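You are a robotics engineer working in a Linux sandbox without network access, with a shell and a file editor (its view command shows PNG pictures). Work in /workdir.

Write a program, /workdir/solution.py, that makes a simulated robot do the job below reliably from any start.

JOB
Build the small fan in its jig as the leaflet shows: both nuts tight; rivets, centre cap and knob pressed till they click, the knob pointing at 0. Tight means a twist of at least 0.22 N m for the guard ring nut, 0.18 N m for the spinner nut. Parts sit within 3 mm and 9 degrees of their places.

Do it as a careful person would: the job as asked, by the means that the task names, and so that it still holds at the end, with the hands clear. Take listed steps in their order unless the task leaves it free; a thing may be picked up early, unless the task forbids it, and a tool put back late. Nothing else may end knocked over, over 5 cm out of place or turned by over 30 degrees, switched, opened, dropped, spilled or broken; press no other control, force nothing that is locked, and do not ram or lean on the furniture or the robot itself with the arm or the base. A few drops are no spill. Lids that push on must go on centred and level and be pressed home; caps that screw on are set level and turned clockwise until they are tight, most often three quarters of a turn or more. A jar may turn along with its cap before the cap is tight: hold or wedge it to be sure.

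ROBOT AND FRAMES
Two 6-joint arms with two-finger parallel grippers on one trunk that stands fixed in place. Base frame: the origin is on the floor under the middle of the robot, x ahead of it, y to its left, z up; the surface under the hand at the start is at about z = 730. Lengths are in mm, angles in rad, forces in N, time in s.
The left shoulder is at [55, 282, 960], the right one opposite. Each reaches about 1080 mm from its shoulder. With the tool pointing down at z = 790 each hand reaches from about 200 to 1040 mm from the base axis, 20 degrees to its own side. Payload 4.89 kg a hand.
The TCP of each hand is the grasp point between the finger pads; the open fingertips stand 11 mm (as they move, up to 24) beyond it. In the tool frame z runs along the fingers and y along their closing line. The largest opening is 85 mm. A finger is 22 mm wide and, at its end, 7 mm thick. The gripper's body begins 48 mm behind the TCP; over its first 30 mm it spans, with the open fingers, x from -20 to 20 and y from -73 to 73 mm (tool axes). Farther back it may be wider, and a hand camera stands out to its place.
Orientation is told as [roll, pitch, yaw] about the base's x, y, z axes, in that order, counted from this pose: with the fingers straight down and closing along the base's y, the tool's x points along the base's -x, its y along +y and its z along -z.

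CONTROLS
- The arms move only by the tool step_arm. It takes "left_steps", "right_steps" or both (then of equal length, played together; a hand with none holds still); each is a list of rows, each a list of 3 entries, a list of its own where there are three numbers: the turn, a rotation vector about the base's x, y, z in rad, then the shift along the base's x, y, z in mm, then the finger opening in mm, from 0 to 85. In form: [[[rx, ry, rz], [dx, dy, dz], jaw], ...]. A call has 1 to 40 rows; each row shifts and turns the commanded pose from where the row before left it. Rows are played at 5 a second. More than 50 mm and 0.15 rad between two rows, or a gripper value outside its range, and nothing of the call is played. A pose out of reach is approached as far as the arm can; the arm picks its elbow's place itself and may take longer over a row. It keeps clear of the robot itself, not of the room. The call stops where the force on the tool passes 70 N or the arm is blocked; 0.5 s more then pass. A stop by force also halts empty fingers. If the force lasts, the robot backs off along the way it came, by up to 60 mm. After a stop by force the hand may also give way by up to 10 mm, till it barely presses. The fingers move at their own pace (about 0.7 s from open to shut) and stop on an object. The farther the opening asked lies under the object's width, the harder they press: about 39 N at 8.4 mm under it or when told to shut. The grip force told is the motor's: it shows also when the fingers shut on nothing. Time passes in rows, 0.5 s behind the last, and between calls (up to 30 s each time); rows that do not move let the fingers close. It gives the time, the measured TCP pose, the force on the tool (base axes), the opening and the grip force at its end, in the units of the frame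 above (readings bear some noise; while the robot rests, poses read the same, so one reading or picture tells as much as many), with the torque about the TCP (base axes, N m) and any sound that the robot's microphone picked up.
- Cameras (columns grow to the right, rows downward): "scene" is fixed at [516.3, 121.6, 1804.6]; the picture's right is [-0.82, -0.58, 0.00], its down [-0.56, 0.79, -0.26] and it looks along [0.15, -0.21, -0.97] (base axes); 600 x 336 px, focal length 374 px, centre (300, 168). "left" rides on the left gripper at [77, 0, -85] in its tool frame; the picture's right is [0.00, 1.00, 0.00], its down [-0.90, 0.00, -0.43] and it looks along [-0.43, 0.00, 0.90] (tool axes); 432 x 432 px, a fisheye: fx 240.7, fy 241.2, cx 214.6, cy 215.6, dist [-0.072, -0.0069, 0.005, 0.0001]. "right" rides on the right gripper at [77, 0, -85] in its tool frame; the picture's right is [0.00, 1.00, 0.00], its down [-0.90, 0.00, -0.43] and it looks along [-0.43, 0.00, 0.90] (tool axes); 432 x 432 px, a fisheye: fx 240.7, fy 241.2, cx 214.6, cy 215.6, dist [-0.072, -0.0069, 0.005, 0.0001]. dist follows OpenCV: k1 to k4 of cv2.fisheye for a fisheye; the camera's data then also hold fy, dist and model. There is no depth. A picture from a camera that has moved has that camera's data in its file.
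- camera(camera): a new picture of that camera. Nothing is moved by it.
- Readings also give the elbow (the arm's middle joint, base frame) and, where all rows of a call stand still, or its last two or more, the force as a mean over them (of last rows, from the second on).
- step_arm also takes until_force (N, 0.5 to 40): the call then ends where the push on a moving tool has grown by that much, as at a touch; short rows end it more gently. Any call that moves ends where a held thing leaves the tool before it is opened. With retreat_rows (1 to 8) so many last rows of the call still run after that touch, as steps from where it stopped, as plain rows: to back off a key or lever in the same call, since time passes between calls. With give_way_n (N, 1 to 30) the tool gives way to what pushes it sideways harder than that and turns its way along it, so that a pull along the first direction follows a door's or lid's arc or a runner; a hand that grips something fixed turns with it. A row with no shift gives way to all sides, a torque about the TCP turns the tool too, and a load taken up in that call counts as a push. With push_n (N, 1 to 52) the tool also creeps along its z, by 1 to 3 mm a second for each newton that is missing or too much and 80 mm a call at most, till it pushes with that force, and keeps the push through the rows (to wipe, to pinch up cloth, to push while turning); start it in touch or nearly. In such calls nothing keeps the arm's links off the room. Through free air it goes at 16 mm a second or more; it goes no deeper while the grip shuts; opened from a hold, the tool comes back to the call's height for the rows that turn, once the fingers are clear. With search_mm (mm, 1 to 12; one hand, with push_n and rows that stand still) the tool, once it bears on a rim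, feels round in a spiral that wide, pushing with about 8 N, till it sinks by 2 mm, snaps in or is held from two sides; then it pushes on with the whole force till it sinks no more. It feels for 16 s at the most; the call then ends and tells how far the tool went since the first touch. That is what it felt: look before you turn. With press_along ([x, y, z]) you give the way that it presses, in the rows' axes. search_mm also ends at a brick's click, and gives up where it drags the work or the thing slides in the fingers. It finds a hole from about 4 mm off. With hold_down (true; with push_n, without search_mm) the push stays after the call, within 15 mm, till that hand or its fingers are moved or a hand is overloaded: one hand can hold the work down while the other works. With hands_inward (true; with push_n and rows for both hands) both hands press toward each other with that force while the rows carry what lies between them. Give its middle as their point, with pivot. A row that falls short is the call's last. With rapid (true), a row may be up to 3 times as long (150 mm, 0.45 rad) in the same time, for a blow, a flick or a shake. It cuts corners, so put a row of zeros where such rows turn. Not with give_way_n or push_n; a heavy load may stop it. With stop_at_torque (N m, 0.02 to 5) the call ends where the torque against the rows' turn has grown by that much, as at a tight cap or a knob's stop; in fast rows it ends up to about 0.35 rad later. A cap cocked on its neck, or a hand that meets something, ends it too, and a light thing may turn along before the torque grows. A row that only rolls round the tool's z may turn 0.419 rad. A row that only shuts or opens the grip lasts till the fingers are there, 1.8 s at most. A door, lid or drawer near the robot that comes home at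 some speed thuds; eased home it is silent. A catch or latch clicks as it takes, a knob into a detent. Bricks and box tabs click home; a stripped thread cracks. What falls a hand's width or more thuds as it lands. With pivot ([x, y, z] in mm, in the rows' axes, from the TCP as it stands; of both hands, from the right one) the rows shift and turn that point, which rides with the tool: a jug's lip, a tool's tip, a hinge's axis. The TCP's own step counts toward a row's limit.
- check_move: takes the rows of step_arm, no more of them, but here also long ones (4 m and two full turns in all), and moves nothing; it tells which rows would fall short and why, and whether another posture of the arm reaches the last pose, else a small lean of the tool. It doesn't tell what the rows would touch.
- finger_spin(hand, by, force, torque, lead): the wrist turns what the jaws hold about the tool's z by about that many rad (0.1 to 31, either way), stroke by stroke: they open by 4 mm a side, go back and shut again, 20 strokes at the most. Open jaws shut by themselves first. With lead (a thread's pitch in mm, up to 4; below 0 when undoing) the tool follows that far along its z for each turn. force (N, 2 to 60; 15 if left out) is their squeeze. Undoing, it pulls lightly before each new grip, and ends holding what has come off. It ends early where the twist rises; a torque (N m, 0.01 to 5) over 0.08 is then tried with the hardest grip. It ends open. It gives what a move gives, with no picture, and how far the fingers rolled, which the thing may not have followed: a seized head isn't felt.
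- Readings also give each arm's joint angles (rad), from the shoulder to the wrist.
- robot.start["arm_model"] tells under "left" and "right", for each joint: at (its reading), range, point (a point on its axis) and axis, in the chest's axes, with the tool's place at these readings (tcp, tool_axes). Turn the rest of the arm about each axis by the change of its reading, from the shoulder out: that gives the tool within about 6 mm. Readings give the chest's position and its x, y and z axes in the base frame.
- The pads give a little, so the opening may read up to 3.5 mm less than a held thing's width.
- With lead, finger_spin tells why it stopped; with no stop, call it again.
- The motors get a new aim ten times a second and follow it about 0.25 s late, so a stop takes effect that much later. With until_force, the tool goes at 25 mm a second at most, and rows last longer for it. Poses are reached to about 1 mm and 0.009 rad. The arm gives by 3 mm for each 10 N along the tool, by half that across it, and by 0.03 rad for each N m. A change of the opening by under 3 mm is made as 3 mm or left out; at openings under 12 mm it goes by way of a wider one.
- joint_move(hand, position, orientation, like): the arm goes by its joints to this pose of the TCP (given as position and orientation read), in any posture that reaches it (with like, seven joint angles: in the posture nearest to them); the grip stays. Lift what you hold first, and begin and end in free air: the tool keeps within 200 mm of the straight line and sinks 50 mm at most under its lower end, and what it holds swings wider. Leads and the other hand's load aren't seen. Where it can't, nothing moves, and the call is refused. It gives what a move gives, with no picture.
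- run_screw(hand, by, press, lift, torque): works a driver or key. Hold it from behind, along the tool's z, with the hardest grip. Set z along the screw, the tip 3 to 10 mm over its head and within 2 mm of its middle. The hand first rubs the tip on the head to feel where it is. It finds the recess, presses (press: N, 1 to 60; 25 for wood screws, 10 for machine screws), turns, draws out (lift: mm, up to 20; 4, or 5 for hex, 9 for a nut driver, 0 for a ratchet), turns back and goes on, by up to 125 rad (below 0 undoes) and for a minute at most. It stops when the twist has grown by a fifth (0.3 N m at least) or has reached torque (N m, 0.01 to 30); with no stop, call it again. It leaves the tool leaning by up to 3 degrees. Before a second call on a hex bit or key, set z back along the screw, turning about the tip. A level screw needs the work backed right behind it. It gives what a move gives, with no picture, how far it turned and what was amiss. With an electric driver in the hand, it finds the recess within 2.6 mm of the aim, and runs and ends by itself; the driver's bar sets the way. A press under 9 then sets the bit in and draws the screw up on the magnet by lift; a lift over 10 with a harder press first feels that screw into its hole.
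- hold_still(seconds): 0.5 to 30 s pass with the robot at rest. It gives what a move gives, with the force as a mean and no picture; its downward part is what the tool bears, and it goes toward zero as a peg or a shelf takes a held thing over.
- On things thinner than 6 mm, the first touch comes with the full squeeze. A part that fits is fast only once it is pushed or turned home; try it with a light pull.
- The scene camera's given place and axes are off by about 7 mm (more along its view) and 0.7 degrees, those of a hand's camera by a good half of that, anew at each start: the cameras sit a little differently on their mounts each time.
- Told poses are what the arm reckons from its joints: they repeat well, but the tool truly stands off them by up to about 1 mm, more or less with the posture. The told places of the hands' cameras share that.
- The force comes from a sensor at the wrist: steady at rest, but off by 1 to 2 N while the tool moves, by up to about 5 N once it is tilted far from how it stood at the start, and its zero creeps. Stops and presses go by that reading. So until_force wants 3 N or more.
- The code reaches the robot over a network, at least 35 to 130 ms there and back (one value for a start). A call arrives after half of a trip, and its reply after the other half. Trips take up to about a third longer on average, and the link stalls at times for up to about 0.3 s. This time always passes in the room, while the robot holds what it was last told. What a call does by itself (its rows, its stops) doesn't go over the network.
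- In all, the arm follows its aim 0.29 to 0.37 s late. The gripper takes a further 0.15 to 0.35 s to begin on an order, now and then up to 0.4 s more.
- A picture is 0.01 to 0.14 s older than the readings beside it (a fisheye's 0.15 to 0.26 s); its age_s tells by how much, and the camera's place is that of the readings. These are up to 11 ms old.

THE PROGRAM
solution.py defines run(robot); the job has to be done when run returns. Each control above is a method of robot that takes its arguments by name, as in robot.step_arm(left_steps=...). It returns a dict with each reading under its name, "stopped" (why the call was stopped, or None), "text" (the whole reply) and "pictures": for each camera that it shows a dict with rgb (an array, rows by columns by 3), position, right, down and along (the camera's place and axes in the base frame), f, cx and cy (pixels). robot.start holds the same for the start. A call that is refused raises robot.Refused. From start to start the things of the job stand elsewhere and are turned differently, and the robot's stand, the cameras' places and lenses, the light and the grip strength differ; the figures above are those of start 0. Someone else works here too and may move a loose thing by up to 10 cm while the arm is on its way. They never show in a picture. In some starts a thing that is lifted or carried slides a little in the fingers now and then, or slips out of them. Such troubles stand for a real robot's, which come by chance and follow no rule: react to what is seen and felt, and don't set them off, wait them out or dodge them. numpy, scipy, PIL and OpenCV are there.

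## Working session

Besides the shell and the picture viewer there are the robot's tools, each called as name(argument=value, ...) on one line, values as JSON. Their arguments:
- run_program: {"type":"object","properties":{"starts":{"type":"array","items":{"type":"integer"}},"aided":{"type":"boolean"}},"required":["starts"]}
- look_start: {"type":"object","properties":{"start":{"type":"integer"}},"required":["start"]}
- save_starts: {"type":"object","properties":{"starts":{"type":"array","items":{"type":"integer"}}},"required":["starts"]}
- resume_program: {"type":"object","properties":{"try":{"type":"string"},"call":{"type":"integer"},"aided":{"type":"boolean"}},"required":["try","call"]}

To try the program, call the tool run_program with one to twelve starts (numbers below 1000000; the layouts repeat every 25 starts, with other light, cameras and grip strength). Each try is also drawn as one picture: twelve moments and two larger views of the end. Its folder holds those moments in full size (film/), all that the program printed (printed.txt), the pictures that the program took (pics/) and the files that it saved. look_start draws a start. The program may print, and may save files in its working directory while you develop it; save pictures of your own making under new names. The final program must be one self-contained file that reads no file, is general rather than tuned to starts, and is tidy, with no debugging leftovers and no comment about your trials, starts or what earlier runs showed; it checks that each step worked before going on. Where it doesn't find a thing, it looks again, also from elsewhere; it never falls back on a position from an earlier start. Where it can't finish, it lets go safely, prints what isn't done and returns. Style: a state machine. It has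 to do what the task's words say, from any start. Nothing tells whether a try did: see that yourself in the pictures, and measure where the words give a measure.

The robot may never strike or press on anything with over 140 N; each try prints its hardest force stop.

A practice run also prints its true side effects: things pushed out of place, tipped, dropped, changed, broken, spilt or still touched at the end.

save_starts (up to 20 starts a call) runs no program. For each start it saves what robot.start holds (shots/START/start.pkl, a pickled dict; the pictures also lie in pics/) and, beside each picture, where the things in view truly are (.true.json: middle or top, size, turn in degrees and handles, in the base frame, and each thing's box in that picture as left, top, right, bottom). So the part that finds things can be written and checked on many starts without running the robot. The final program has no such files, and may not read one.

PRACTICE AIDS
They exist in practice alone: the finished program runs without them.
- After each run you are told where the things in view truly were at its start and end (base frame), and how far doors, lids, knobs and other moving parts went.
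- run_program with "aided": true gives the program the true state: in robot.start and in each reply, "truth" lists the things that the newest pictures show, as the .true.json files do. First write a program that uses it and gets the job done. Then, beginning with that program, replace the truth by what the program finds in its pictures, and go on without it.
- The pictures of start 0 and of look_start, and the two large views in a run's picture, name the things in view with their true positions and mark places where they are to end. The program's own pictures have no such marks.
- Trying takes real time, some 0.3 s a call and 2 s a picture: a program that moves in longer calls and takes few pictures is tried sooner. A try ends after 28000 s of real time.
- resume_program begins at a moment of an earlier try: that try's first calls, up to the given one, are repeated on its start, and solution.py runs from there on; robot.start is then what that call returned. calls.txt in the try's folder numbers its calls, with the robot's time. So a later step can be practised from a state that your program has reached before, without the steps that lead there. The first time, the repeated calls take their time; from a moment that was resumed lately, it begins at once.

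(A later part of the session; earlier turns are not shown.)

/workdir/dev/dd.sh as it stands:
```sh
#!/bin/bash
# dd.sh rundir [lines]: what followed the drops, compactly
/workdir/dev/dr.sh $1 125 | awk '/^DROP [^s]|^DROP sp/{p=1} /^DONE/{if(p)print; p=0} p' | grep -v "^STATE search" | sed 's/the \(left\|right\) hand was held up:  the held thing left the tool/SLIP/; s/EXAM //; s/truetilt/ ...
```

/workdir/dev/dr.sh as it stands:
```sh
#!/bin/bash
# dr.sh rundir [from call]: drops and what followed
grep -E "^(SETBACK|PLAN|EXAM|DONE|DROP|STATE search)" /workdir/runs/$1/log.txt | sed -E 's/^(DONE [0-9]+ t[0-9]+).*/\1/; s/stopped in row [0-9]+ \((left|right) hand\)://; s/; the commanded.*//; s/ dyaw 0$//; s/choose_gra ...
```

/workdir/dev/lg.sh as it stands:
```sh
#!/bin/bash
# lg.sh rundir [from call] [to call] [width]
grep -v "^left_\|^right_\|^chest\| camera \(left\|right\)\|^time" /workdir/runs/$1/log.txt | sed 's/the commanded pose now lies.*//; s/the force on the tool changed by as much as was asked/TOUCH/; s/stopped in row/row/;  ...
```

run_program(starts=[500,503,505,506,507,509,512,513,516,519,521,523], aided=true)

```text
start 500: the program ran to its end; ended at 964 s after 386 calls; force stops 0; side effects: none; picture: runs/036_start500/film.png
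truly, at the start (base frame, mm): white guard basket middle [818.0, 212.0, 764.0], turned -90.0 degrees; rotor hub middle [665.0, 132.0, 748.0], turned -73.0 degrees; rotor blade middle [644.0, -164.0, 752.0], turned 0.0 degrees; rotor blade middle [644.0, -242.0, 752.0], turned 0.0 degrees; rotor blade middle [644.0, -320.0, 752.0], turned 0.0 degrees; green-rimmed grille middle [818.0, -328.0, 760.0], turned -90.0 degrees; guard ring nut middle [689.0, 45.0, 746.0], turned 179.0 degrees; spinner nut middle [581.0, 230.0, 746.0], turned -12.0 degrees; push rivet middle [601.0, -405.0, 746.0], turned 52.0 degrees; push rivet middle [668.0, -393.0, 753.0], turned -90.0 degrees; push rivet middle [650.0, -467.0, 739.0], turned -57.0 degrees; push rivet middle [668.0, -436.0, 753.0], turned -90.0 degrees; centre cap middle [650.0, 349.0, 745.0], turned 15.0 degrees; dial knob middle [646.0, 197.0, 747.0], turned 177.0 degrees; small fan body middle [734.0, -58.0, 800.0], turned -90.0 degrees; fan jig board middle [763.0, -58.0, 792.0], turned -90.0 degrees
truly, at the end (base frame, mm): white guard basket middle [821.0, -56.0, 839.0], turned -88.0 degrees; rotor hub middle [820.0, -56.0, 844.0], turned -88.0 degrees; rotor blade middle [795.0, -101.0, 841.0], turned -119.0 degrees; rotor blade middle [873.0, -54.0, 841.0], turned 3.0 degrees; rotor blade middle [793.0, -11.0, 841.0], turned 122.0 degrees; green-rimmed grille middle [824.0, -173.0, 850.0], turned -59.0 degrees; guard ring nut middle [820.0, -56.0, 824.0], turned 157.0 degrees; spinner nut middle [820.0, -56.0, 863.0], turned -45.0 degrees; push rivet middle [602.0, -405.0, 746.0], turned 52.0 degrees; push rivet middle [668.0, -393.0, 753.0], turned -90.0 degrees; push rivet middle [650.0, -468.0, 739.0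], turned -53.0 degrees; push rivet middle [668.0, -436.0, 753.0], turned -90.0 degrees; centre cap middle [650.0, 350.0, 745.0], turned 14.0 degrees; dial knob middle [646.0, 197.0, 747.0], turned 177.0 degrees
grille: injected drop
grille: there is no room for the right hand
grille: there is no room for the right hand
grille: there is no room for the right hand
grille: there is no room for the right hand
grille: there is no room for the right hand
grille: there is no room for the right hand
Not done: grille, rivet, rivet, rivet, rivet, centre cap, knob

start 503: the program ran to its end; ended at 1347 s after 584 calls; force stops 0; side effects: none; picture: runs/036_start503/film.png
truly, at the start (base frame, mm): white guard basket middle [846.0, 284.0, 764.0], turned 85.0 degrees; rotor hub middle [581.0, 123.0, 745.0], turned 170.0 degrees; rotor blade middle [644.0, -114.0, 752.0], turned 0.0 degrees; rotor blade middle [644.0, -192.0, 752.0], turned 0.0 degrees; rotor blade middle [644.0, -270.0, 752.0], turned 0.0 degrees; green-rimmed grille middle [849.0, -327.0, 760.0], turned 16.0 degrees; guard ring nut middle [649.0, 106.0, 746.0], turned -93.0 degrees; spinner nut middle [648.0, 237.0, 749.0], turned -90.0 degrees; push rivet middle [596.0, -342.0, 746.0], turned 9.0 degrees; push rivet middle [668.0, -343.0, 753.0], turned -90.0 degrees; push rivet middle [603.0, -373.0, 746.0], turned -97.0 degrees; push rivet middle [668.0, -386.0, 753.0], turned -90.0 degrees; centre cap middle [613.0, 344.0, 747.0], turned 85.0 degrees; dial knob middle [595.0, 265.0, 747.0], turned -87.0 degrees
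truly, at the end (base frame, mm): white guard basket middle [819.0, -7.0, 839.0], turned 91.0 degrees; rotor hub middle [819.0, -7.0, 844.0], turned 150.0 degrees; rotor blade middle [793.0, 38.0, 841.0], turned 121.0 degrees; rotor blade middle [872.0, -8.0, 841.0], turned 0.0 degrees; rotor blade middle [793.0, -53.0, 841.0], turned -119.0 degrees; green-rimmed grille middle [819.0, -7.0, 879.0], turned 1.0 degrees; guard ring nut middle [819.0, -7.0, 824.0], turned -95.0 degrees; spinner nut middle [819.0, -7.0, 863.0], turned 70.0 degrees; push rivet middle [734.0, -93.0, 862.0], turned 27.0 degrees; push rivet middle [733.0, 78.0, 862.0], turned -13.0 degrees; push rivet middle [904.0, 80.0, 862.0], turned -49.0 degrees; centre cap middle [819.0, -7.0, 898.0], turned 100.0 degrees; dial knob middle [651.0, -9.0, 784.0], turned -91.0 degrees
grille: injected drop
grille: the right hand was held up: stopped in row 7 (right hand): the held thing left the tool; the commanded pose is now the measured one
centre cap: injected drop
The fan is built.

start 505: the program ran to its end; ended at 1043 s after 402 calls; force stops 0; side effects: none; picture: runs/036_start505/film.png
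truly, at the start (base frame, mm): white guard basket middle [807.0, 278.0, 764.0], turned 98.0 degrees; rotor hub middle [598.0, 167.0, 748.0], turned -90.0 degrees; rotor blade middle [594.0, -114.0, 752.0], turned 0.0 degrees; rotor blade middle [594.0, -192.0, 752.0], turned 0.0 degrees; rotor blade middle [594.0, -270.0, 752.0], turned 0.0 degrees; green-rimmed grille middle [796.0, -350.0, 760.0], turned -99.0 degrees; guard ring nut middle [598.0, 92.0, 746.0], turned -90.0 degrees; spinner nut middle [598.0, 237.0, 749.0], turned -90.0 degrees; push rivet middle [573.0, -343.0, 753.0], turned -90.0 degrees; push rivet middle [637.0, -318.0, 746.0], turned -122.0 degrees; push rivet middle [514.0, -337.0, 737.0], turned 68.0 degrees; push rivet middle [618.0, -386.0, 753.0], turned -90.0 degrees; centre cap middle [591.0, 377.0, 747.0], turned 48.0 degrees; dial knob middle [577.0, 311.0, 747.0], turned -5.0 degrees; small fan body middle [684.0, -8.0, 800.0], turned -90.0 degrees; fan jig board middle [713.0, -8.0, 792.0], turned -90.0 degrees
truly, at the end (base frame, mm): white guard basket middle [769.0, -8.0, 839.0], turned 91.0 degrees; rotor hub middle [768.0, -8.0, 844.0], turned -88.0 degrees; rotor blade middle [741.0, 36.0, 841.0], turned 123.0 degrees; rotor blade middle [821.0, -7.0, 841.0], turned 3.0 degrees; rotor blade middle [743.0, -54.0, 841.0], turned -117.0 degrees; green-rimmed grille middle [782.0, -136.0, 840.0], turned -87.0 degrees; guard ring nut middle [768.0, -8.0, 824.0], turned -67.0 degrees; spinner nut middle [768.0, -8.0, 863.0], turned 109.0 degrees; push rivet middle [573.0, -343.0, 753.0], turned -90.0 degrees; push rivet middle [636.0, -317.0, 746.0], turned 156.0 degrees; push rivet middle [514.0, -337.0, 737.0], turned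 68.0 degrees; push rivet middle [618.0, -386.0, 753.0], turned -90.0 degrees; centre cap middle [591.0, 377.0, 747.0], turned 48.0 degrees; dial knob middle [577.0, 311.0, 747.0], turned -6.0 degrees
blade: the right hand was held up: stopped in row 6 (right hand): the held thing left the tool; the commanded pose is now the measured one
grille: injected drop
grille: there is no room for the right hand
grille: there is no room for the right hand
grille: there is no room for the right hand
grille: there is no room for the right hand
grille: there is no room for the right hand
grille: there is no room for the right hand
Not done: grille, rivet, rivet, rivet, rivet, centre cap, knob

start 506: the program ran to its end; ended at 1005 s after 384 calls; force stops 0; side effects: none; picture: runs/036_start506/film.png
truly, at the start (base frame, mm): white guard basket middle [807.0, 303.0, 764.0], turned -8.0 degrees; rotor hub middle [629.0, 157.0, 748.0], turned 83.0 degrees; rotor blade middle [594.0, -164.0, 752.0], turned 0.0 degrees; rotor blade middle [594.0, -242.0, 752.0], turned 0.0 degrees; rotor blade middle [594.0, -320.0, 752.0], turned 0.0 degrees; green-rimmed grille middle [768.0, -328.0, 760.0], turned -90.0 degrees; guard ring nut middle [598.0, 42.0, 746.0], turned -90.0 degrees; spinner nut middle [556.0, 185.0, 749.0], turned -13.0 degrees; push rivet middle [562.0, -370.0, 746.0], turned -141.0 degrees; push rivet middle [618.0, -393.0, 753.0], turned -90.0 degrees; push rivet middle [525.0, -431.0, 737.0], turned 140.0 degrees; push rivet middle [618.0, -436.0, 753.0], turned -90.0 degrees; centre cap middle [598.0, 307.0, 747.0], turned -90.0 degrees; dial knob middle [598.0, 247.0, 747.0], turned -65.0 degrees; small fan body middle [684.0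, -58.0, 800.0], turned -90.0 degrees; fan jig board middle [713.0, -58.0, 792.0], turned -90.0 degrees
truly, at the end (base frame, mm): white guard basket middle [769.0, -55.0, 839.0], turned 1.0 degrees; rotor hub middle [768.0, -56.0, 844.0], turned 31.0 degrees; rotor blade middle [742.0, -11.0, 841.0], turned 122.0 degrees; rotor blade middle [821.0, -56.0, 841.0], turned 1.0 degrees; rotor blade middle [742.0, -102.0, 841.0], turned -119.0 degrees; green-rimmed grille middle [770.0, -199.0, 835.0], turned -89.0 degrees; guard ring nut middle [768.0, -56.0, 824.0], turned -82.0 degrees; spinner nut middle [768.0, -56.0, 863.0], turned -35.0 degrees; push rivet middle [562.0, -369.0, 746.0], turned 138.0 degrees; push rivet middle [618.0, -393.0, 753.0], turned -90.0 degrees; push rivet middle [525.0, -431.0, 737.0], turned 140.0 degrees; push rivet middle [618.0, -436.0, 753.0], turned -90.0 degrees; centre cap middle [598.0, 307.0, 747.0], turned -90.0 degrees; dial knob middle [598.0, 247.0, 747.0], turned -65.0 degrees
blade: the right hand was held up: stopped in row 6 (right hand): the held thing left the tool; the commanded pose is now the measured one
grille: injected drop
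grille: there is no room for the right hand
grille: there is no room for the right hand
grille: there is no room for the right hand
grille: there is no room for the right hand
grille: there is no room for the right hand
grille: there is no room for the right hand
Not done: grille, rivet, rivet, rivet, rivet, centre cap, knob

start 507: the program ran to its end; ended at 2020 s after 900 calls; force stops 0; side effects: none; picture: runs/036_start507/film.png
truly, at the start (base frame, mm): white guard basket middle [779.0, 316.0, 764.0], turned -74.0 degrees; rotor hub middle [555.0, 109.0, 748.0], turned -95.0 degrees; rotor blade middle [594.0, -163.0, 752.0], turned 0.0 degrees; rotor blade middle [594.0, -241.0, 752.0], turned 0.0 degrees; rotor blade middle [594.0, -319.0, 752.0], turned 0.0 degrees; green-rimmed grille middle [795.0, -358.0, 760.0], turned 96.0 degrees; guard ring nut middle [598.0, 42.0, 746.0], turned -90.0 degrees; spinner nut middle [598.0, 187.0, 749.0], turned -90.0 degrees; push rivet middle [561.0, -367.0, 746.0], turned 36.0 degrees; push rivet middle [641.0, -393.0, 746.0], turned 117.0 degrees; push rivet middle [549.0, -411.0, 746.0], turned 70.0 degrees; push rivet middle [644.0, -429.0, 746.0], turned 151.0 degrees; centre cap middle [537.0, 298.0, 745.0], turned 3.0 degrees; dial knob middle [598.0, 247.0, 747.0], turned -65.0 degrees; small fan body middle [684.0, -58.0, 800.0], turned -90.0 degrees; fan jig board middle [713.0, -58.0, 792.0], turned -90.0 degrees
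truly, at the end (base frame, mm): white guard basket middle [768.0, -58.0, 839.0], turned -89.0 degrees; rotor hub middle [767.0, -59.0, 844.0], turned -90.0 degrees; rotor blade middle [741.0, -104.0, 841.0], turned -120.0 degrees; rotor blade middle [820.0, -60.0, 841.0], turned 0.0 degrees; rotor blade middle [742.0, -13.0, 841.0], turned 120.0 degrees; green-rimmed grille middle [769.0, -58.0, 879.0], turned 91.0 degrees; guard ring nut middle [768.0, -59.0, 824.0], turned -88.0 degrees; spinner nut middle [768.0, -59.0, 863.0], turned -119.0 degrees; push rivet middle [852.0, 29.0, 862.0], turned 39.0 degrees; push rivet middle [684.0, -145.0, 862.0], turned -66.0 degrees; push rivet middle [681.0, 26.0, 862.0], turned -145.0 degrees; centre cap middle [769.0, -58.0, 898.0], turned 4.0 degrees; dial knob middle [600.0, -58.0, 784.0], turned -90.0 degrees
grille: injected drop
rivet: injected drop
rivet: the fingers met something on the way down
rivet: the right hand was held up: stopped in row 37 (right hand): the held thing left the tool; the commanded pose is now the measured one
rivet: the fingers met something on the way down
rivet: injected drop
centre cap: injected drop
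knob: injected drop
knob: it does not sit true in its seat
The fan is built.

start 509: the program ran to its end; ended at 862 s after 357 calls; force stops 0; side effects: none; picture: runs/036_start509/film.png
truly, at the start (base frame, mm): white guard basket middle [825.0, 330.0, 764.0], turned -96.0 degrees; rotor hub middle [601.0, 169.0, 748.0], turned 71.0 degrees; rotor blade middle [644.0, -114.0, 752.0], turned 0.0 degrees; rotor blade middle [644.0, -192.0, 752.0], turned 0.0 degrees; rotor blade middle [644.0, -270.0, 752.0], turned 0.0 degrees; green-rimmed grille middle [818.0, -278.0, 760.0], turned -90.0 degrees; guard ring nut middle [734.0, 112.0, 746.0], turned -163.0 degrees; spinner nut middle [669.0, 135.0, 749.0], turned 0.0 degrees; push rivet middle [619.0, -317.0, 746.0], turned -164.0 degrees; push rivet middle [668.0, -343.0, 753.0], turned -90.0 degrees; push rivet middle [602.0, -376.0, 746.0], turned -106.0 degrees; push rivet middle [668.0, -386.0, 753.0], turned -90.0 degrees; centre cap middle [603.0, 390.0, 744.0], turned -77.0 degrees; dial knob middle [586.0, 270.0, 744.0], turned -164.0 degrees; small fan body middle [734.0, -8.0, 800.0], turned -90.0 degrees; fan jig board middle [763.0, -8.0, 792.0], turned -90.0 degrees
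truly, at the end (base frame, mm): white guard basket middle [817.0, -8.0, 839.0], turned -90.0 degrees; rotor hub middle [817.0, -9.0, 844.0], turned 31.0 degrees; rotor blade middle [791.0, -54.0, 841.0], turned -119.0 degrees; rotor blade middle [790.0, 37.0, 841.0], turned 122.0 degrees; rotor blade middle [870.0, -8.0, 841.0], turned 1.0 degrees; green-rimmed grille middle [818.0, -214.0, 817.0], turned -90.0 degrees; guard ring nut middle [817.0, -9.0, 824.0], turned -123.0 degrees; spinner nut middle [817.0, -9.0, 863.0], turned -10.0 degrees; push rivet middle [619.0, -316.0, 746.0], turned 115.0 degrees; push rivet middle [668.0, -343.0, 753.0], turned -90.0 degrees; push rivet middle [601.0, -375.0, 746.0], turned 172.0 degrees; push rivet middle [668.0, -386.0, 753.0], turned -90.0 degrees; centre cap middle [603.0, 391.0, 744.0], turned -77.0 degrees; dial knob middle [586.0, 270.0, 744.0], turned -164.0 degrees
truly, parts that move: brown spares box left lid wing turns from 90 (shut) to 0 (open) degrees: 0 at the start, 0 to 0 on the way, 0 at the end
grille: injected drop
grille: there is no room for the right hand
grille: there is no room for the right hand
grille: there is no room for the right hand
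grille: there is no room for the right hand
grille: there is no room for the right hand
grille: there is no room for the right hand
Not done: grille, rivet, rivet, rivet, rivet, centre cap, knob

start 512: the program ran to its end; ended at 824 s after 342 calls; force stops 0; side effects: none; picture: runs/036_start512/film.png
truly, at the start (base frame, mm): white guard basket middle [768.0, 280.0, 764.0], turned 0.0 degrees; rotor hub middle [634.0, 113.0, 748.0], turned 8.0 degrees; rotor blade middle [594.0, -164.0, 752.0], turned 0.0 degrees; rotor blade middle [594.0, -242.0, 752.0], turned 0.0 degrees; rotor blade middle [594.0, -320.0, 752.0], turned 0.0 degrees; green-rimmed grille middle [768.0, -328.0, 760.0], turned -90.0 degrees; guard ring nut middle [598.0, 42.0, 746.0], turned -90.0 degrees; spinner nut middle [546.0, 161.0, 749.0], turned -176.0 degrees; push rivet middle [573.0, -393.0, 753.0], turned -90.0 degrees; push rivet middle [618.0, -393.0, 753.0], turned -90.0 degrees; push rivet middle [534.0, -395.0, 737.0], turned 166.0 degrees; push rivet middle [618.0, -436.0, 753.0], turned -90.0 degrees; centre cap middle [594.0, 350.0, 745.0], turned 96.0 degrees; dial knob middle [598.0, 247.0, 747.0], turned -65.0 degrees; small fan body middle [684.0, -58.0, 800.0], turned -90.0 degrees; fan jig board middle [713.0, -58.0, 792.0], turned -90.0 degrees
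truly, at the end (base frame, mm): white guard basket middle [767.0, -58.0, 839.0], turned 0.0 degrees; rotor hub middle [767.0, -58.0, 844.0], turned 31.0 degrees; rotor blade middle [742.0, -104.0, 841.0], turned -118.0 degrees; rotor blade middle [820.0, -58.0, 841.0], turned 1.0 degrees; rotor blade middle [741.0, -13.0, 841.0], turned 122.0 degrees; green-rimmed grille middle [769.0, -246.0, 824.0], turned -89.0 degrees; guard ring nut middle [767.0, -58.0, 824.0], turned -82.0 degrees; spinner nut middle [767.0, -58.0, 863.0], turned 154.0 degrees; push rivet middle [573.0, -393.0, 753.0], turned -90.0 degrees; push rivet middle [618.0, -393.0, 753.0], turned -90.0 degrees; push rivet middle [534.0, -395.0, 737.0], turned 166.0 degrees; push rivet middle [618.0, -436.0, 753.0], turned -90.0 degrees; centre cap middle [594.0, 351.0, 745.0], turned 96.0 degrees; dial knob middle [598.0, 247.0, 747.0], turned -65.0 degrees
grille: injected drop
grille: there is no room for the right hand
grille: there is no room for the right hand
grille: there is no room for the right hand
grille: there is no room for the right hand
grille: there is no room for the right hand
grille: there is no room for the right hand
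Not done: grille, rivet, rivet, rivet, rivet, centre cap, knob

start 513: the program ran to its end; ended at 1041 s after 405 calls; force stops 0; side effects: none; picture: runs/036_start513/film.png
truly, at the start (base frame, mm): white guard basket middle [824.0, 228.0, 764.0], turned 95.0 degrees; rotor hub middle [610.0, 178.0, 748.0], turned 117.0 degrees; rotor blade middle [644.0, -114.0, 752.0], turned 0.0 degrees; rotor blade middle [644.0, -192.0, 752.0], turned 0.0 degrees; rotor blade middle [644.0, -270.0, 752.0], turned 0.0 degrees; green-rimmed grille middle [834.0, -329.0, 760.0], turned -80.0 degrees; guard ring nut middle [594.0, 95.0, 746.0], turned -144.0 degrees; spinner nut middle [605.0, 252.0, 749.0], turned -87.0 degrees; push rivet middle [623.0, -343.0, 753.0], turned -90.0 degrees; push rivet middle [668.0, -343.0, 753.0], turned -90.0 degrees; push rivet middle [620.0, -442.0, 737.0], turned -85.0 degrees; push rivet middle [668.0, -386.0, 753.0], turned -90.0 degrees; centre cap middle [671.0, 401.0, 745.0], turned 149.0 degrees; dial knob middle [583.0, 316.0, 744.0], turned 103.0 degrees; small fan body middle [734.0, -8.0, 800.0], turned -90.0 degrees; fan jig board middle [763.0, -8.0, 792.0], turned -90.0 degrees
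truly, at the end (base frame, mm): white guard basket middle [818.0, -7.0, 839.0], turned 92.0 degrees; rotor hub middle [818.0, -7.0, 844.0], turned 151.0 degrees; rotor blade middle [792.0, 38.0, 841.0], turned 122.0 degrees; rotor blade middle [871.0, -7.0, 841.0], turned 1.0 degrees; rotor blade middle [792.0, -53.0, 841.0], turned -118.0 degrees; green-rimmed grille middle [834.0, -142.0, 838.0], turned -86.0 degrees; guard ring nut middle [819.0, -7.0, 824.0], turned -153.0 degrees; spinner nut middle [819.0, -7.0, 863.0], turned -105.0 degrees; push rivet middle [623.0, -343.0, 753.0], turned -90.0 degrees; push rivet middle [668.0, -343.0, 753.0], turned -90.0 degrees; push rivet middle [620.0, -442.0, 737.0], turned -85.0 degrees; push rivet middle [668.0, -386.0, 753.0], turned -90.0 degrees; centre cap middle [671.0, 402.0, 744.0], turned 149.0 degrees; dial knob middle [583.0, 316.0, 743.0], turned 103.0 degrees
basket: the left hand was held up: stopped in row 7 (left hand): the held thing left the tool; the commanded pose is now the measured one
basket: it does not sit true in its seat
grille: injected drop
grille: there is no room to look from
grille: there is no room for the right hand
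grille: there is no room for the right hand
grille: there is no room for the right hand
grille: there is no room for the right hand
grille: there is no room for the right hand
Not done: grille, rivet, rivet, rivet, rivet, centre cap, knob

start 516: the program ran to its end; ended at 938 s after 385 calls; force stops 0; side effects: none; picture: runs/036_start516/film.png
truly, at the start (base frame, mm): white guard basket middle [827.0, 325.0, 764.0], turned -19.0 degrees; rotor hub middle [738.0, 124.0, 748.0], turned -12.0 degrees; rotor blade middle [644.0, -114.0, 752.0], turned 0.0 degrees; rotor blade middle [644.0, -192.0, 752.0], turned 0.0 degrees; rotor blade middle [644.0, -270.0, 752.0], turned 0.0 degrees; green-rimmed grille middle [822.0, -304.0, 760.0], turned -5.0 degrees; guard ring nut middle [635.0, 103.0, 746.0], turned 85.0 degrees; spinner nut middle [648.0, 237.0, 749.0], turned -90.0 degrees; push rivet middle [623.0, -343.0, 753.0], turned -90.0 degrees; push rivet middle [668.0, -343.0, 753.0], turned -90.0 degrees; push rivet middle [623.0, -386.0, 753.0], turned -90.0 degrees; push rivet middle [668.0, -386.0, 753.0], turned -90.0 degrees; centre cap middle [599.0, 387.0, 744.0], turned 57.0 degrees; dial knob middle [608.0, 314.0, 747.0], turned 159.0 degrees; small fan body middle [734.0, -8.0, 800.0], turned -90.0 degrees; fan jig board middle [763.0, -8.0, 792.0], turned -90.0 degrees
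truly, at the end (base frame, mm): white guard basket middle [818.0, -7.0, 839.0], turned 1.0 degrees; rotor hub middle [817.0, -8.0, 844.0], turned 152.0 degrees; rotor blade middle [791.0, -53.0, 841.0], turned -118.0 degrees; rotor blade middle [790.0, 37.0, 841.0], turned 122.0 degrees; rotor blade middle [869.0, -7.0, 841.0], turned 2.0 degrees; green-rimmed grille middle [823.0, -206.0, 818.0], turned -1.0 degrees; guard ring nut middle [817.0, -7.0, 824.0], turned 85.0 degrees; spinner nut middle [817.0, -7.0, 863.0], turned 92.0 degrees; push rivet middle [623.0, -343.0, 753.0], turned -90.0 degrees; push rivet middle [668.0, -343.0, 753.0], turned -90.0 degrees; push rivet middle [623.0, -386.0, 753.0], turned -90.0 degrees; push rivet middle [668.0, -386.0, 753.0], turned -90.0 degrees; centre cap middle [598.0, 388.0, 744.0], turned 58.0 degrees; dial knob middle [608.0, 314.0, 747.0], turned 159.0 degrees
hub: the left hand was held up: stopped in row 8 (left hand): the held thing left the tool; the commanded pose is now the measured one
grille: injected drop
grille: there is no room for the right hand
grille: there is no room for the right hand
grille: there is no room for the right hand
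grille: there is no room for the right hand
grille: there is no room for the right hand
grille: there is no room for the right hand
Not done: grille, rivet, rivet, rivet, rivet, centre cap, knob

start 519: the program ran to its end; ended at 1345 s after 583 calls; force stops 0; side effects: sf rivet0 on the floor; picture: runs/036_start519/film.png
truly, at the start (base frame, mm): white guard basket middle [818.0, 262.0, 764.0], turned -90.0 degrees; rotor hub middle [648.0, 167.0, 748.0], turned -90.0 degrees; rotor blade middle [644.0, -114.0, 752.0], turned 0.0 degrees; rotor blade middle [644.0, -192.0, 752.0], turned 0.0 degrees; rotor blade middle [644.0, -270.0, 752.0], turned 0.0 degrees; green-rimmed grille middle [835.0, -383.0, 760.0], turned 173.0 degrees; guard ring nut middle [648.0, 92.0, 746.0], turned -90.0 degrees; spinner nut middle [615.0, 236.0, 749.0], turned 99.0 degrees; push rivet middle [571.0, -377.0, 737.0], turned 34.0 degrees; push rivet middle [668.0, -343.0, 753.0], turned -90.0 degrees; push rivet middle [623.0, -386.0, 753.0], turned -90.0 degrees; push rivet middle [668.0, -386.0, 753.0], turned -90.0 degrees; centre cap middle [603.0, 370.0, 747.0], turned -32.0 degrees; dial knob middle [676.0, 251.0, 747.0], turned 70.0 degrees; small fan body middle [734.0, -8.0, 800.0], turned -90.0 degrees
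truly, at the end (base frame, mm): white guard basket middle [818.0, -9.0, 839.0], turned -90.0 degrees; rotor hub middle [817.0, -9.0, 844.0], turned -90.0 degrees; rotor blade middle [791.0, -54.0, 841.0], turned -120.0 degrees; rotor blade middle [792.0, 37.0, 841.0], turned 120.0 degrees; rotor blade middle [870.0, -10.0, 841.0], turned 0.0 degrees; green-rimmed grille middle [818.0, -8.0, 879.0], turned 180.0 degrees; guard ring nut middle [817.0, -9.0, 824.0], turned -64.0 degrees; spinner nut middle [817.0, -9.0, 863.0], turned 87.0 degrees; push rivet middle [732.0, -94.0, 862.0], turned 114.0 degrees; push rivet middle [904.0, 77.0, 862.0], turned -46.0 degrees; centre cap middle [603.0, 370.0, 747.0], turned -32.0 degrees; dial knob middle [676.0, 251.0, 747.0], turned 70.0 degrees
grille: injected drop
grille: the right hand was held up: stopped in row 8 (right hand): the held thing left the tool; the commanded pose is now the measured one
rivet: injected drop
rivet: the right hand was held up: stopped in row 14 (right hand): the held thing left the tool; the commanded pose is now the measured one
rivet: injected drop
rivet: it is not in sight
Not done: rivet, centre cap, knob

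start 521: the program ran to its end; ended at 946 s after 371 calls; force stops 0; side effects: none; picture: runs/036_start521/film.png
truly, at the start (base frame, mm): white guard basket middle [864.0, 301.0, 764.0], turned 95.0 degrees; rotor hub middle [649.0, 165.0, 748.0], turned -74.0 degrees; rotor blade middle [694.0, -164.0, 752.0], turned 0.0 degrees; rotor blade middle [694.0, -242.0, 752.0], turned 0.0 degrees; rotor blade middle [694.0, -320.0, 752.0], turned 0.0 degrees; green-rimmed grille middle [897.0, -318.0, 760.0], turned -75.0 degrees; guard ring nut middle [698.0, 42.0, 746.0], turned -90.0 degrees; spinner nut middle [630.0, 49.0, 746.0], turned -57.0 degrees; push rivet middle [602.0, -428.0, 737.0], turned 40.0 degrees; push rivet middle [718.0, -393.0, 753.0], turned -90.0 degrees; push rivet middle [673.0, -436.0, 753.0], turned -90.0 degrees; push rivet middle [718.0, -436.0, 753.0], turned -90.0 degrees; centre cap middle [634.0, 347.0, 743.0], turned -67.0 degrees; dial knob middle [714.0, 237.0, 747.0], turned -17.0 degrees; small fan body middle [784.0, -58.0, 800.0], turned -90.0 degrees
truly, at the end (base frame, mm): white guard basket middle [868.0, -58.0, 839.0], turned 0.0 degrees; rotor hub middle [867.0, -58.0, 844.0], turned -89.0 degrees; rotor blade middle [920.0, -58.0, 841.0], turned 1.0 degrees; rotor blade middle [841.0, -13.0, 841.0], turned 121.0 degrees; rotor blade middle [841.0, -104.0, 841.0], turned -119.0 degrees; green-rimmed grille middle [868.0, -207.0, 834.0], turned -88.0 degrees; guard ring nut middle [868.0, -58.0, 824.0], turned -31.0 degrees; spinner nut middle [868.0, -58.0, 863.0], turned 126.0 degrees; push rivet middle [602.0, -428.0, 737.0], turned 40.0 degrees; push rivet middle [718.0,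 -393.0, 753.0], turned -90.0 degrees; push rivet middle [673.0, -436.0, 753.0], turned -90.0 degrees; push rivet middle [718.0, -436.0, 753.0], turned -90.0 degrees; centre cap middle [633.0, 348.0, 743.0], turned -67.0 degrees; dial knob middle [714.0, 237.0, 747.0], turned -17.0 degrees
grille: injected drop
grille: the left hand was held up: out of reach
grille: there is no room for the right hand
grille: there is no room for the right hand
grille: there is no room for the right hand
grille: there is no room for the right hand
grille: there is no room for the right hand
Not done: grille, rivet, rivet, rivet, rivet, centre cap, knob

start 523: the program ran to its end; ended at 957 s after 380 calls; force stops 0; side effects: none; picture: runs/036_start523/film.png
truly, at the start (base frame, mm): white guard basket middle [768.0, 162.0, 764.0], turned -90.0 degrees; rotor hub middle [598.0, 67.0, 748.0], turned -90.0 degrees; rotor blade middle [594.0, -213.0, 752.0], turned 0.0 degrees; rotor blade middle [594.0, -291.0, 752.0], turned 0.0 degrees; rotor blade middle [594.0, -369.0, 752.0], turned 0.0 degrees; green-rimmed grille middle [797.0, -434.0, 760.0], turned -88.0 degrees; guard ring nut middle [550.0, -21.0, 746.0], turned -166.0 degrees; spinner nut middle [598.0, 137.0, 749.0], turned -90.0 degrees; push rivet middle [573.0, -443.0, 753.0], turned -90.0 degrees; push rivet middle [657.0, -360.0, 746.0], turned -32.0 degrees; push rivet middle [603.0, -512.0, 741.0], turned -120.0 degrees; push rivet middle [618.0, -486.0, 753.0], turned -90.0 degrees; centre cap middle [565.0, 283.0, 747.0], turned 167.0 degrees; dial knob middle [609.0, 189.0, 747.0], turned 167.0 degrees; small fan body middle [684.0, -108.0, 800.0], turned -90.0 degrees;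 fan jig board middle [713.0, -108.0, 792.0], turned -90.0 degrees
truly, at the end (base frame, mm): white guard basket middle [768.0, -106.0, 839.0], turned -89.0 degrees; rotor hub middle [768.0, -106.0, 844.0], turned -87.0 degrees; rotor blade middle [744.0, -153.0, 841.0], turned -116.0 degrees; rotor blade middle [820.0, -105.0, 841.0], turned 3.0 degrees; rotor blade middle [740.0, -62.0, 841.0], turned 124.0 degrees; green-rimmed grille middle [789.0, -263.0, 828.0], turned -92.0 degrees; guard ring nut middle [768.0, -107.0, 824.0], turned -178.0 degrees; spinner nut middle [768.0, -107.0, 863.0], turned -146.0 degrees; push rivet middle [573.0, -443.0, 753.0], turned -90.0 degrees; push rivet middle [658.0, -359.0, 746.0], turned 49.0 degrees; push rivet middle [602.0, -512.0, 740.0], turned -124.0 degrees; push rivet middle [618.0, -486.0, 753.0], turned -90.0 degrees; centre cap middle [565.0, 283.0, 747.0], turned 167.0 degrees; dial knob middle [609.0, 189.0, 747.0], turned 167.0 degrees
basket: the left hand was held up: stopped in row 8 (left hand): the held thing left the tool; the commanded pose is now the measured one
grille: injected drop
grille: there is no room for the right hand
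grille: there is no room for the right hand
grille: there is no room for the right hand
grille: there is no room for the right hand
grille: there is no room for the right hand
grille: there is no room for the right hand
Not done: grille, rivet, rivet, rivet, rivet, centre cap, knob
```

```bash
cd /workdir; for s in 500 505 506 509 512 513 516 521 523; do echo == $s; ./dev/dr.sh 036_start$s 140 | awk '/^DROP/{p=1} p' | head -5; done; for s in 503 507 519; do echo == $s; ./dev/dd.sh 036_start$s 45; done
```

```text
== 500
DROP grille row 11/15 n 304 hand [2,-2,222] [([6,-114,120],54)]
EXAM 0.74 T n 316 grille@[6.6,-115,119.5] t53 err[1,-0.8,-0.4] truetilt 54 dyaw -12
PLAN right cost 0.32 w 40 open 54 pick 53/-26 put 0/14 seat tilt 0 [1,-1,128]
SETBACK pick 317 there is no room for the right hand
EXAM 0.70 T n 329 grille@[6.6,-114.7,119.2] t54 err[1.1,-0.5,-0.7] truetilt 54 dyaw -12
== 505
DROP grille row 13/19 n 320 hand [5,-45,213] [([14,-128,110],54)]
EXAM 0.72 T n 332 grille@[14.7,-127.4,109.6] t53 err[0.8,0.5,-0.7] truetilt 54 dyaw 1
PLAN right cost 0.32 w 40 open 54 pick 53/16 put 0/-20 seat tilt 0 [1,-0,128]
SETBACK pick 333 there is no room for the right hand
EXAM 0.70 T n 345 grille@[14.7,-127.2,109.7] t54 err[0.7,0.7,-0.6] truetilt 54 dyaw 1
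== 506
DROP grille row 11/18 n 302 hand [1,-60,209] [([1,-142,105],48)]
EXAM 0.83 T n 314 grille@[1,-140.9,104.9] t48 err[0.1,1.5,0.2] truetilt 48
PLAN right cost 0.28 w 40 open 54 pick 48/30 put 0/-2 seat tilt 0 [1,2,128]
SETBACK pick 315 there is no room for the right hand
EXAM 0.74 T n 327 grille@[1.2,-140.5,104.6] t48 err[0.2,2,-0.1] truetilt 48
== 509
DROP grille row 7/17 n 295 hand [-0,-135,209] [([0,-206,87],34)]
EXAM 0.83 T n 307 grille@[0.1,-206.1,87.7] t34 err[-0.2,0.3,0.9] truetilt 34 dyaw 1
PLAN right cost 0.21 w 40 open 54 pick 34/8 put 0/-20 seat tilt 0 [-1,0,128]
SETBACK pick 308 there is no room for the right hand
EXAM 0.75 T n 316 grille@[0,-206.4,87.2] t34 err[-0.2,0.1,0.4] truetilt 34 dyaw 1
== 512
DROP grille row 8/17 n 280 hand [-1,-112,210] [([1,-188,94],38)]
EXAM 0.75 T n 292 grille@[0.3,-187.9,93.5] t38 err[-0.6,0.6,-0.5] truetilt 38 dyaw -0
PLAN right cost 0.23 w 40 open 54 pick 38/14 put 0/-17 seat tilt 0 [-1,-0,128]
SETBACK pick 293 there is no room for the right hand
EXAM 0.75 T n 301 grille@[0.6,-187.8,93.3] t38 err[-0.3,0.6,-0.7] truetilt 38 dyaw -0
== 513
DROP grille row 13/18 n 327 hand [1,-22,222] [([15,-134,108],52)]
SETBACK examine 335 there is no room to look from
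STATE search n 338 t830
EXAM 0.75 T n 348 grille@[15.9,-133.6,108.2] t52 err[0.4,0.4,0.1] truetilt 52 dyaw 1
PLAN right cost 0.31 w 40 open 54 pick 52/17 put 0/-18 seat tilt 0 [-0,1,127]
== 516
DROP grille row 9/18 n 323 hand [2,-113,210] [([6,-198,88],34)]
EXAM 0.77 T n 335 grille@[4.4,-197.7,89.3] t34 err[-1.4,0.7,1.2] truetilt 34 dyaw -1
PLAN right cost 0.21 w 40 open 54 pick 34/5 put 0/-19 seat tilt 0 [0,1,128]
SETBACK pick 336 there is no room for the right hand
EXAM 0.72 T n 344 grille@[4.7,-197.7,88.8] t35 err[-1.1,0.7,0.8] truetilt 34 dyaw -1
== 521
DROP grille row 13/17 n 288 hand [0,1,221] [([0,-150,104],47)]
SETBACK examine 299 the left hand was held up: out of reach
STATE search n 302 t731
EXAM 0.80 T n 314 grille@[0.1,-148.8,103.7] t47 err[-0.3,0.8,0] truetilt 47 dyaw -1
PLAN right cost 0.39 w 40 open 54 pick 48/27 put 3/-0 seat tilt 0 [0,0,128]
== 523
DROP grille row 11/19 n 298 hand [7,-86,210] [([21,-156,98],42)]
EXAM 0.76 T n 310 grille@[20.4,-154.8,98.4] t42 err[-0.5,1.1,0.7] truetilt 42
PLAN right cost 0.25 w 40 open 54 pick 42/15 put 0/-13 seat tilt 0 [-0,1,128]
SETBACK pick 311 there is no room for the right hand
EXAM 0.75 T n 323 grille@[20.4,-154.8,98.2] t42 err[-0.5,1.1,0.5] truetilt 42 dyaw 1
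== 503
DROP grille row 8/18 n 285 hand [13,-136,209] [([22,-209,29],0)]
choose_grasp 1.00 T n 297 grille@[19.7,-208.8,31.9] t0 err[-2,0.4,2.5] tt 0 dyaw -0
PLAN right 0.03 w 40 open 54 pick 0/5 put 0/-19 seat tilt 0 [-0,1,127]
!! carry 305 SLIP
0.95 T n 317 grille@[62.8,-239.2,31.9] t1 err[-1.9,0.1,2.5] tt 0 dyaw -0
PLAN right 0.01 w 40 open 54 pick 1/2 put 0/-4 seat tilt 0 [-0,1,127]
DONE 7 t791
DROP centre cap row 12/21 n 515 hand [-56,98,191] [([-93,152,16],0)]
0.87  n 529 centre cap@[-93.4,152.2,16.9] t1 err[0,0.6,0.6] tt 0
PLAN left 0.32 w 49 open 63 pick 7/-45 put 6/6 seat tilt 0 [1,2,160]
DONE 12 t1282
== 507
DROP grille row 6/18 n 288 hand [16,-171,200] [([23,-236,30],0)]
0.92 T n 300 grille@[21,-237.7,31.8] t1 err[-1.6,-1.2,1.6] tt 0 dyaw -0
PLAN right 0.03 w 40 open 54 pick 1/6 put 0/-16 seat tilt 0 [0,0,128]
DONE 7 t783
DROP rivet row 5/15 n 361 hand [-93,2,229] [([-206,-308,16],91),([-126,-334,16],91),([-154,-77,16],91),([-123,-370,16],91)]
0.72  n 370 rivet@[-207.3,-308.9,16.6] t92 err[-0.9,-0.5,0.5] tt 91
PLAN right 0.47 w 6 open 20 pick 0/141 put 47/-71 left hand tilt 45 [-100,-180,185]
PLAN right 0.32 w 14 open 28 pick 0/-71 put 0/-40 seat tilt 0 [86,-85,120]
DONE 8 t1027
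DROP rivet row 9/15 n 674 hand [-86,67,212] [([87,-86,132],0),([86,85,132],0),([-84,-87,132],0),([-176,221,16],91)]
find 0.47  n 684 rivet@[-268.5,101,7.3] t92 err[-92.2,-119.6,-8.9] tt 91
find 0.40  n 688 rivet@[-268.3,25.2,7.3] t92 err[-92,-195.4,-8.9] tt 91
0.79  n 697 rivet@[-176.5,221.3,16.1] t95 err[-0.3,0.7,-0.1] tt 91
PLAN right 0.38 w 6 open 20 pick 0/43 put 50/-68 left hand tilt 45 [-100,-180,185]
DONE 11 t1686
DROP centre cap row 18/22 n 750 hand [2,-0,225] [([-20,34,170],23)]
0.76 T n 764 centre cap@[-20.9,33.2,170.5] t22 err[-0.6,-0.4,0.3] tt 23
PLAN left 0.29 w 49 open 63 pick 13/-29 put 9/-3 board tilt 0 [-30,200,10]
0.85  n 786 centre cap@[-30.1,199.1,16.9] t2 err[-0.9,-0.4,-0.3] tt 0
PLAN left 0.02 w 49 open 63 pick 2/-6 put 0/-4 seat tilt 0 [1,0,160]
DONE 12 t1855
DROP knob row 9/16 n 827 hand [-168,71,106] [([-169,145,17],0)]
0.66  n 841 knob@[-170.4,143.8,16.7] t1 err[-1.2,-0.8,-0.5] tt 0 dyaw -3
PLAN left 0.02 w 30 open 44 pick 1/5 put 0/8 seat tilt 0 [-168,0,46]
!! inspect 860 it does not sit true in its seat
0.76  n 871 knob@[-168.6,1,56.1] t3 err[-0.3,-0.6,0.9] tt 0 dyaw 1
PLAN left 0.04 w 30 open 44 pick 3/11 put 0/8 seat tilt 0 [-168,0,46]
DONE 13 t2014
== 519
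DROP grille row 14/20 n 279 hand [12,-223,195] [([11,-250,30],0)]
0.80 T n 291 grille@[10.6,-248.6,32.7] t0 err[-0.2,1.2,2.7] tt 0
PLAN right 0.01 w 40 open 54 pick 0/8 put 0/-4 seat tilt 0 [1,1,127]
!! pick 298 SLIP
0.75 T n 306 grille@[10.1,-248.4,32.4] t0 err[-0.7,0.4,2.5] tt 0 dyaw -1
PLAN right 0.01 w 40 open 54 pick 0/8 put 0/-4 seat tilt 0 [1,1,127]
DONE 7 t771
DROP rivet row 11/25 n 369 hand [-23,-103,208] [([-247,-371,7],91),([-13,-231,16],91),([-195,-379,23],0),([86,-85,132],0)]
0.95  n 377 rivet@[-193.9,-378.2,22.6] t1 err[0.9,1.1,-0.4] tt 0
PLAN right 0.83 w 14 open 28 pick 23/-6 put 23/7 seat tilt 0 [85,86,120]
DONE 9 t930
DROP rivet row 9/24 n 458 hand [-91,-96,230] [([-582,3,-723],91),([-174,-146,21],180),([85,86,132],0),([86,-85,132],0)]
find 0.52  n 467 rivet@[-267.2,-42.6,7.3] t91 err[-92.4,103.9,-13.7] tt 180
0.80  n 473 rivet@[-173.3,-145.1,22.1] t178 err[1.2,1.2,1.1] tt 180
PLAN right 0.37 w 14 open 28 pick 2/-7 put 63/-23 board tilt 117 [-60,-167,26]
0.66  n 491 rivet@[-64.5,-161.9,15.8] t92 err[0.9,0,-0.2] tt 91
PLAN right 0.99 w 6 open 20 pick 6/-50 put 47/-84 left hand tilt 45 [-100,-180,185]
DONE 10 t1209
```

```bash
cd /workdir && ./dev/dr.sh 036_start519 130 | awk '/^DONE 9/{p=1} p' | head -12; n=$(grep -m3 "^SETBACK" runs/036_start519/log.txt | grep -n "left the tool" | tail -1); echo $n; grep "^SETBACK" runs/036_start519/log.txt | cut -c1-60; ./dev/lg.sh 036_start513 328 336 200; ./dev/lg.sh 036_start521 289 300 220
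```

```text
DONE 9 t930
EXAM 0.72  n 407 rivet@[-246.2,-368.5,6.7] t92 err[0.6,2,-0.3] truetilt 91
PLAN right cost 0.46 w 6 open 20 pick 0/127 put 47/-79 left hand tilt 45 [-100,-180,185]
SETBACK hand_over 415 the right hand was held up:  the held thing left the tool
STATE search n 418 t971
STATE search n 421 t976
STATE search n 423 t978
STATE search n 425 t982
STATE search n 427 t986
STATE search n 429 t990
STATE search n 431 t994
EXAM 0.66  n 437 rivet@[-12.1,-229,15.4] t94 err[1.1,1.7,-0.6] truetilt 91
2:SETBACK hand_over 415 the right hand was held up: stopped in row 14 (right hand): the held thing left the tool; the commanded pose is now the measured one
SETBACK pick 298 the right hand was held up: stopped in row 
SETBACK hand_over 415 the right hand was held up: stopped in
SETBACK search 570 it is not in sight
#328 t808 R  4r d[0.0, 0.0, 0.0] j0 -> 819.7,-29.9,951.8 o 0.005,-0.002,0.311 F 0.1,-0.1,0.1 T 0.04,-0.01,0 w 0/30 
#329 t810 R  1r d[0.0, 0.0, 0.0] j0 -> 819.7,-29.9,951.8 o 0.005,-0.002,0.311 F 0.1,-0.2,0.2 T 0.04,-0.02,0 w 0/30 
#330 t812 R  7r d[0.0, 0.0, 26.0] j0 -> 819.7,-30.1,977.8 o 0.005,-0.002,0.311 F -0.3,-0.4,0.1 T 0.07,-0.04,-0.03 w 0/30 
STATE find n 330 t812
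STATE examine n 330 t812
#331 t814 R  8r d[-33.0, 71.9, 48.5] j0 -> 786.7,41.5,1026.2 o 0,-0.002,-0.003 F -0.2,-0.1,0.3 T 0.05,-0.05,-0.02 w 0/30 
#332 t816 R  1r d[0.0, 0.0, 0.0] j85 -> 786.6,41.5,1026.2 o 0,-0.002,-0.003 F 0,-0.5,0.5 T 0.12,-0.02,-0.02 w 85.2/0 
#334 t819 R  9r d[26.8, -143.8, -12.1] j85 -> 814.1,-102.3,1014.2 o -0.002,0.148,-0.002 F -0.4,-0.6,0.6 T 0.11,-0.07,-0.01 w 85.2/0 
FIT locate_guard [333, 335] share 0.22 [-8.2, -5.46, -5.26, -0.08, 0.11, -0.0]
FIT locate_guard [333, 335] share 0.31 [1.55, 1.83, -2.29, 0.0, -0.02, 0.02]
FIT locate_guard [333, 335] share 0.29 [0.23, -3.86, -5.27, -0.02, -0.0, -0.0]
FIT locate_guard [333, 335] share 0.29 [0.81, -1.43, 1.36, -0.01, -0.04, 0.0]
FIT locate_guard [333, 335] share 0.27 [-0.26, -4.1, -4.77, -0.02, 0.0, 0.0]
FIT locate_guard [333, 335] share 0.28 [2.06, 0.01, 0.71, 0.0, -0.03, -0.01]
SETBACK examine 335 there is no room to look from
STATE recover n 335 t819
#336 t826 R  4r d[0.0, 0.0, 0.0] j85 -> 814.1,-102.2,1014.3 o -0.002,0.147,-0.002 F -0.3,-0.6,0.4 T 0.13,-0.06,0 w 85.2/0 
#289 t695 R  4r d[0.0, 0.0, 0.0] j0 -> 868,-56.7,951.7 o 0.002,0.007,0.009 F 0.6,0.4,-0.3 T -0.06,0.08,0 w 0/31 
#290 t696 R  1r d[0.0, 0.0, 0.0] j0 -> 868,-56.7,951.7 o 0.002,0.007,0.009 F 0.7,0.5,-0.2 T -0.07,0.08,0.01 w 0/31 
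#291 t698 R  7r d[-5.5, -2.5, 26.0] j0 -> 863.2,-59.4,977.7 o 0.002,0.007,0.009 F 0.5,0,-0.2 T 0.01,0.05,0 w 0/31 
STATE find n 291 t698
STATE examine n 291 t698
#292 t703 R  23r d[-342.6, -328.1, 82.5] j0 -> 520.9,-387.2,1060 o 0.003,0.002,0.001 F 0.5,0.3,-0.5 T -0.03,0.08,0.02 w 0/31 
   off aim [0.9 0.2 0. ] [0.003, 0.002, 0.001]
#293 t710 L  30r d[360.7, -541.7, -48.1] j85 -> 830,21.2,1011.7 o -0.002,0.004,0.002 F 0,0.5,0 T -0.08,-0.01,0 w 85.2/0 
#295 t712 L  10r d[-39.7, -130.2, 1.3] j85 -> 790.2,-109.1,1013.2 o -0.002,-0.147,0.003 F -0.3,0.1,-0.1 T 0,-0.04,0 w 85.2/0 
FIT locate_guard [294, 296] share 0.16 [-0.07, 1.7, 3.06, 0.02, -0.08, -0.0]
FIT locate_guard [294, 296] share 0.15 [0.66, 0.55, -0.47, 0.01, -0.01, -0.01]
FIT locate_guard [294, 296] share 0.20 [4.0, 0.83, -12.06, -0.01, 0.08, 0.0]
FIT locate_guard [294, 296] share 0.27 [-0.28, 0.83, 2.89, -0.01, -0.01, 0.0]
FIT locate_guard [294, 296] share 0.30 [5.56, -3.76, -7.39, -0.01, 0.04, 0.0]
FIT locate_guard [294, 296] share 0.38 [2.41, 0.49, 0.48, 0.01, -0.02, -0.0]
#297 t723 L  10r d[-105.1, -87.5, -2.5] j85 -> 685.6,-196.7,1010.8 o -0.002,-0.298,0.698 F 0.8,0,1 T 0.02,0.15,0.01 w 85.2/0 
#299 t727 L  14r d[-13.9, 57.9, 0.0] j85 -> 659.3,-126.8,1010.3 o -0.002,-0.295,1.7 F 0.5,-0.2,0.6 T 0.05,0.05,0.02 w 85.2/0 left hand out of reach, approached as far as the arm can: row 11 (row 11: joint 3 at its end (1
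SETBACK examine 299 the left hand was held up: out of reach
STATE recover n 299 t727
#300 t728 R  4r d[0.0, 0.0, 0.0] j0 -> 520.6,-386.9,1060.2 o 0.003,0.002,0.001 F 0.4,0.8,-0.5 T -0.1,0.06,0 w 0/32 
```

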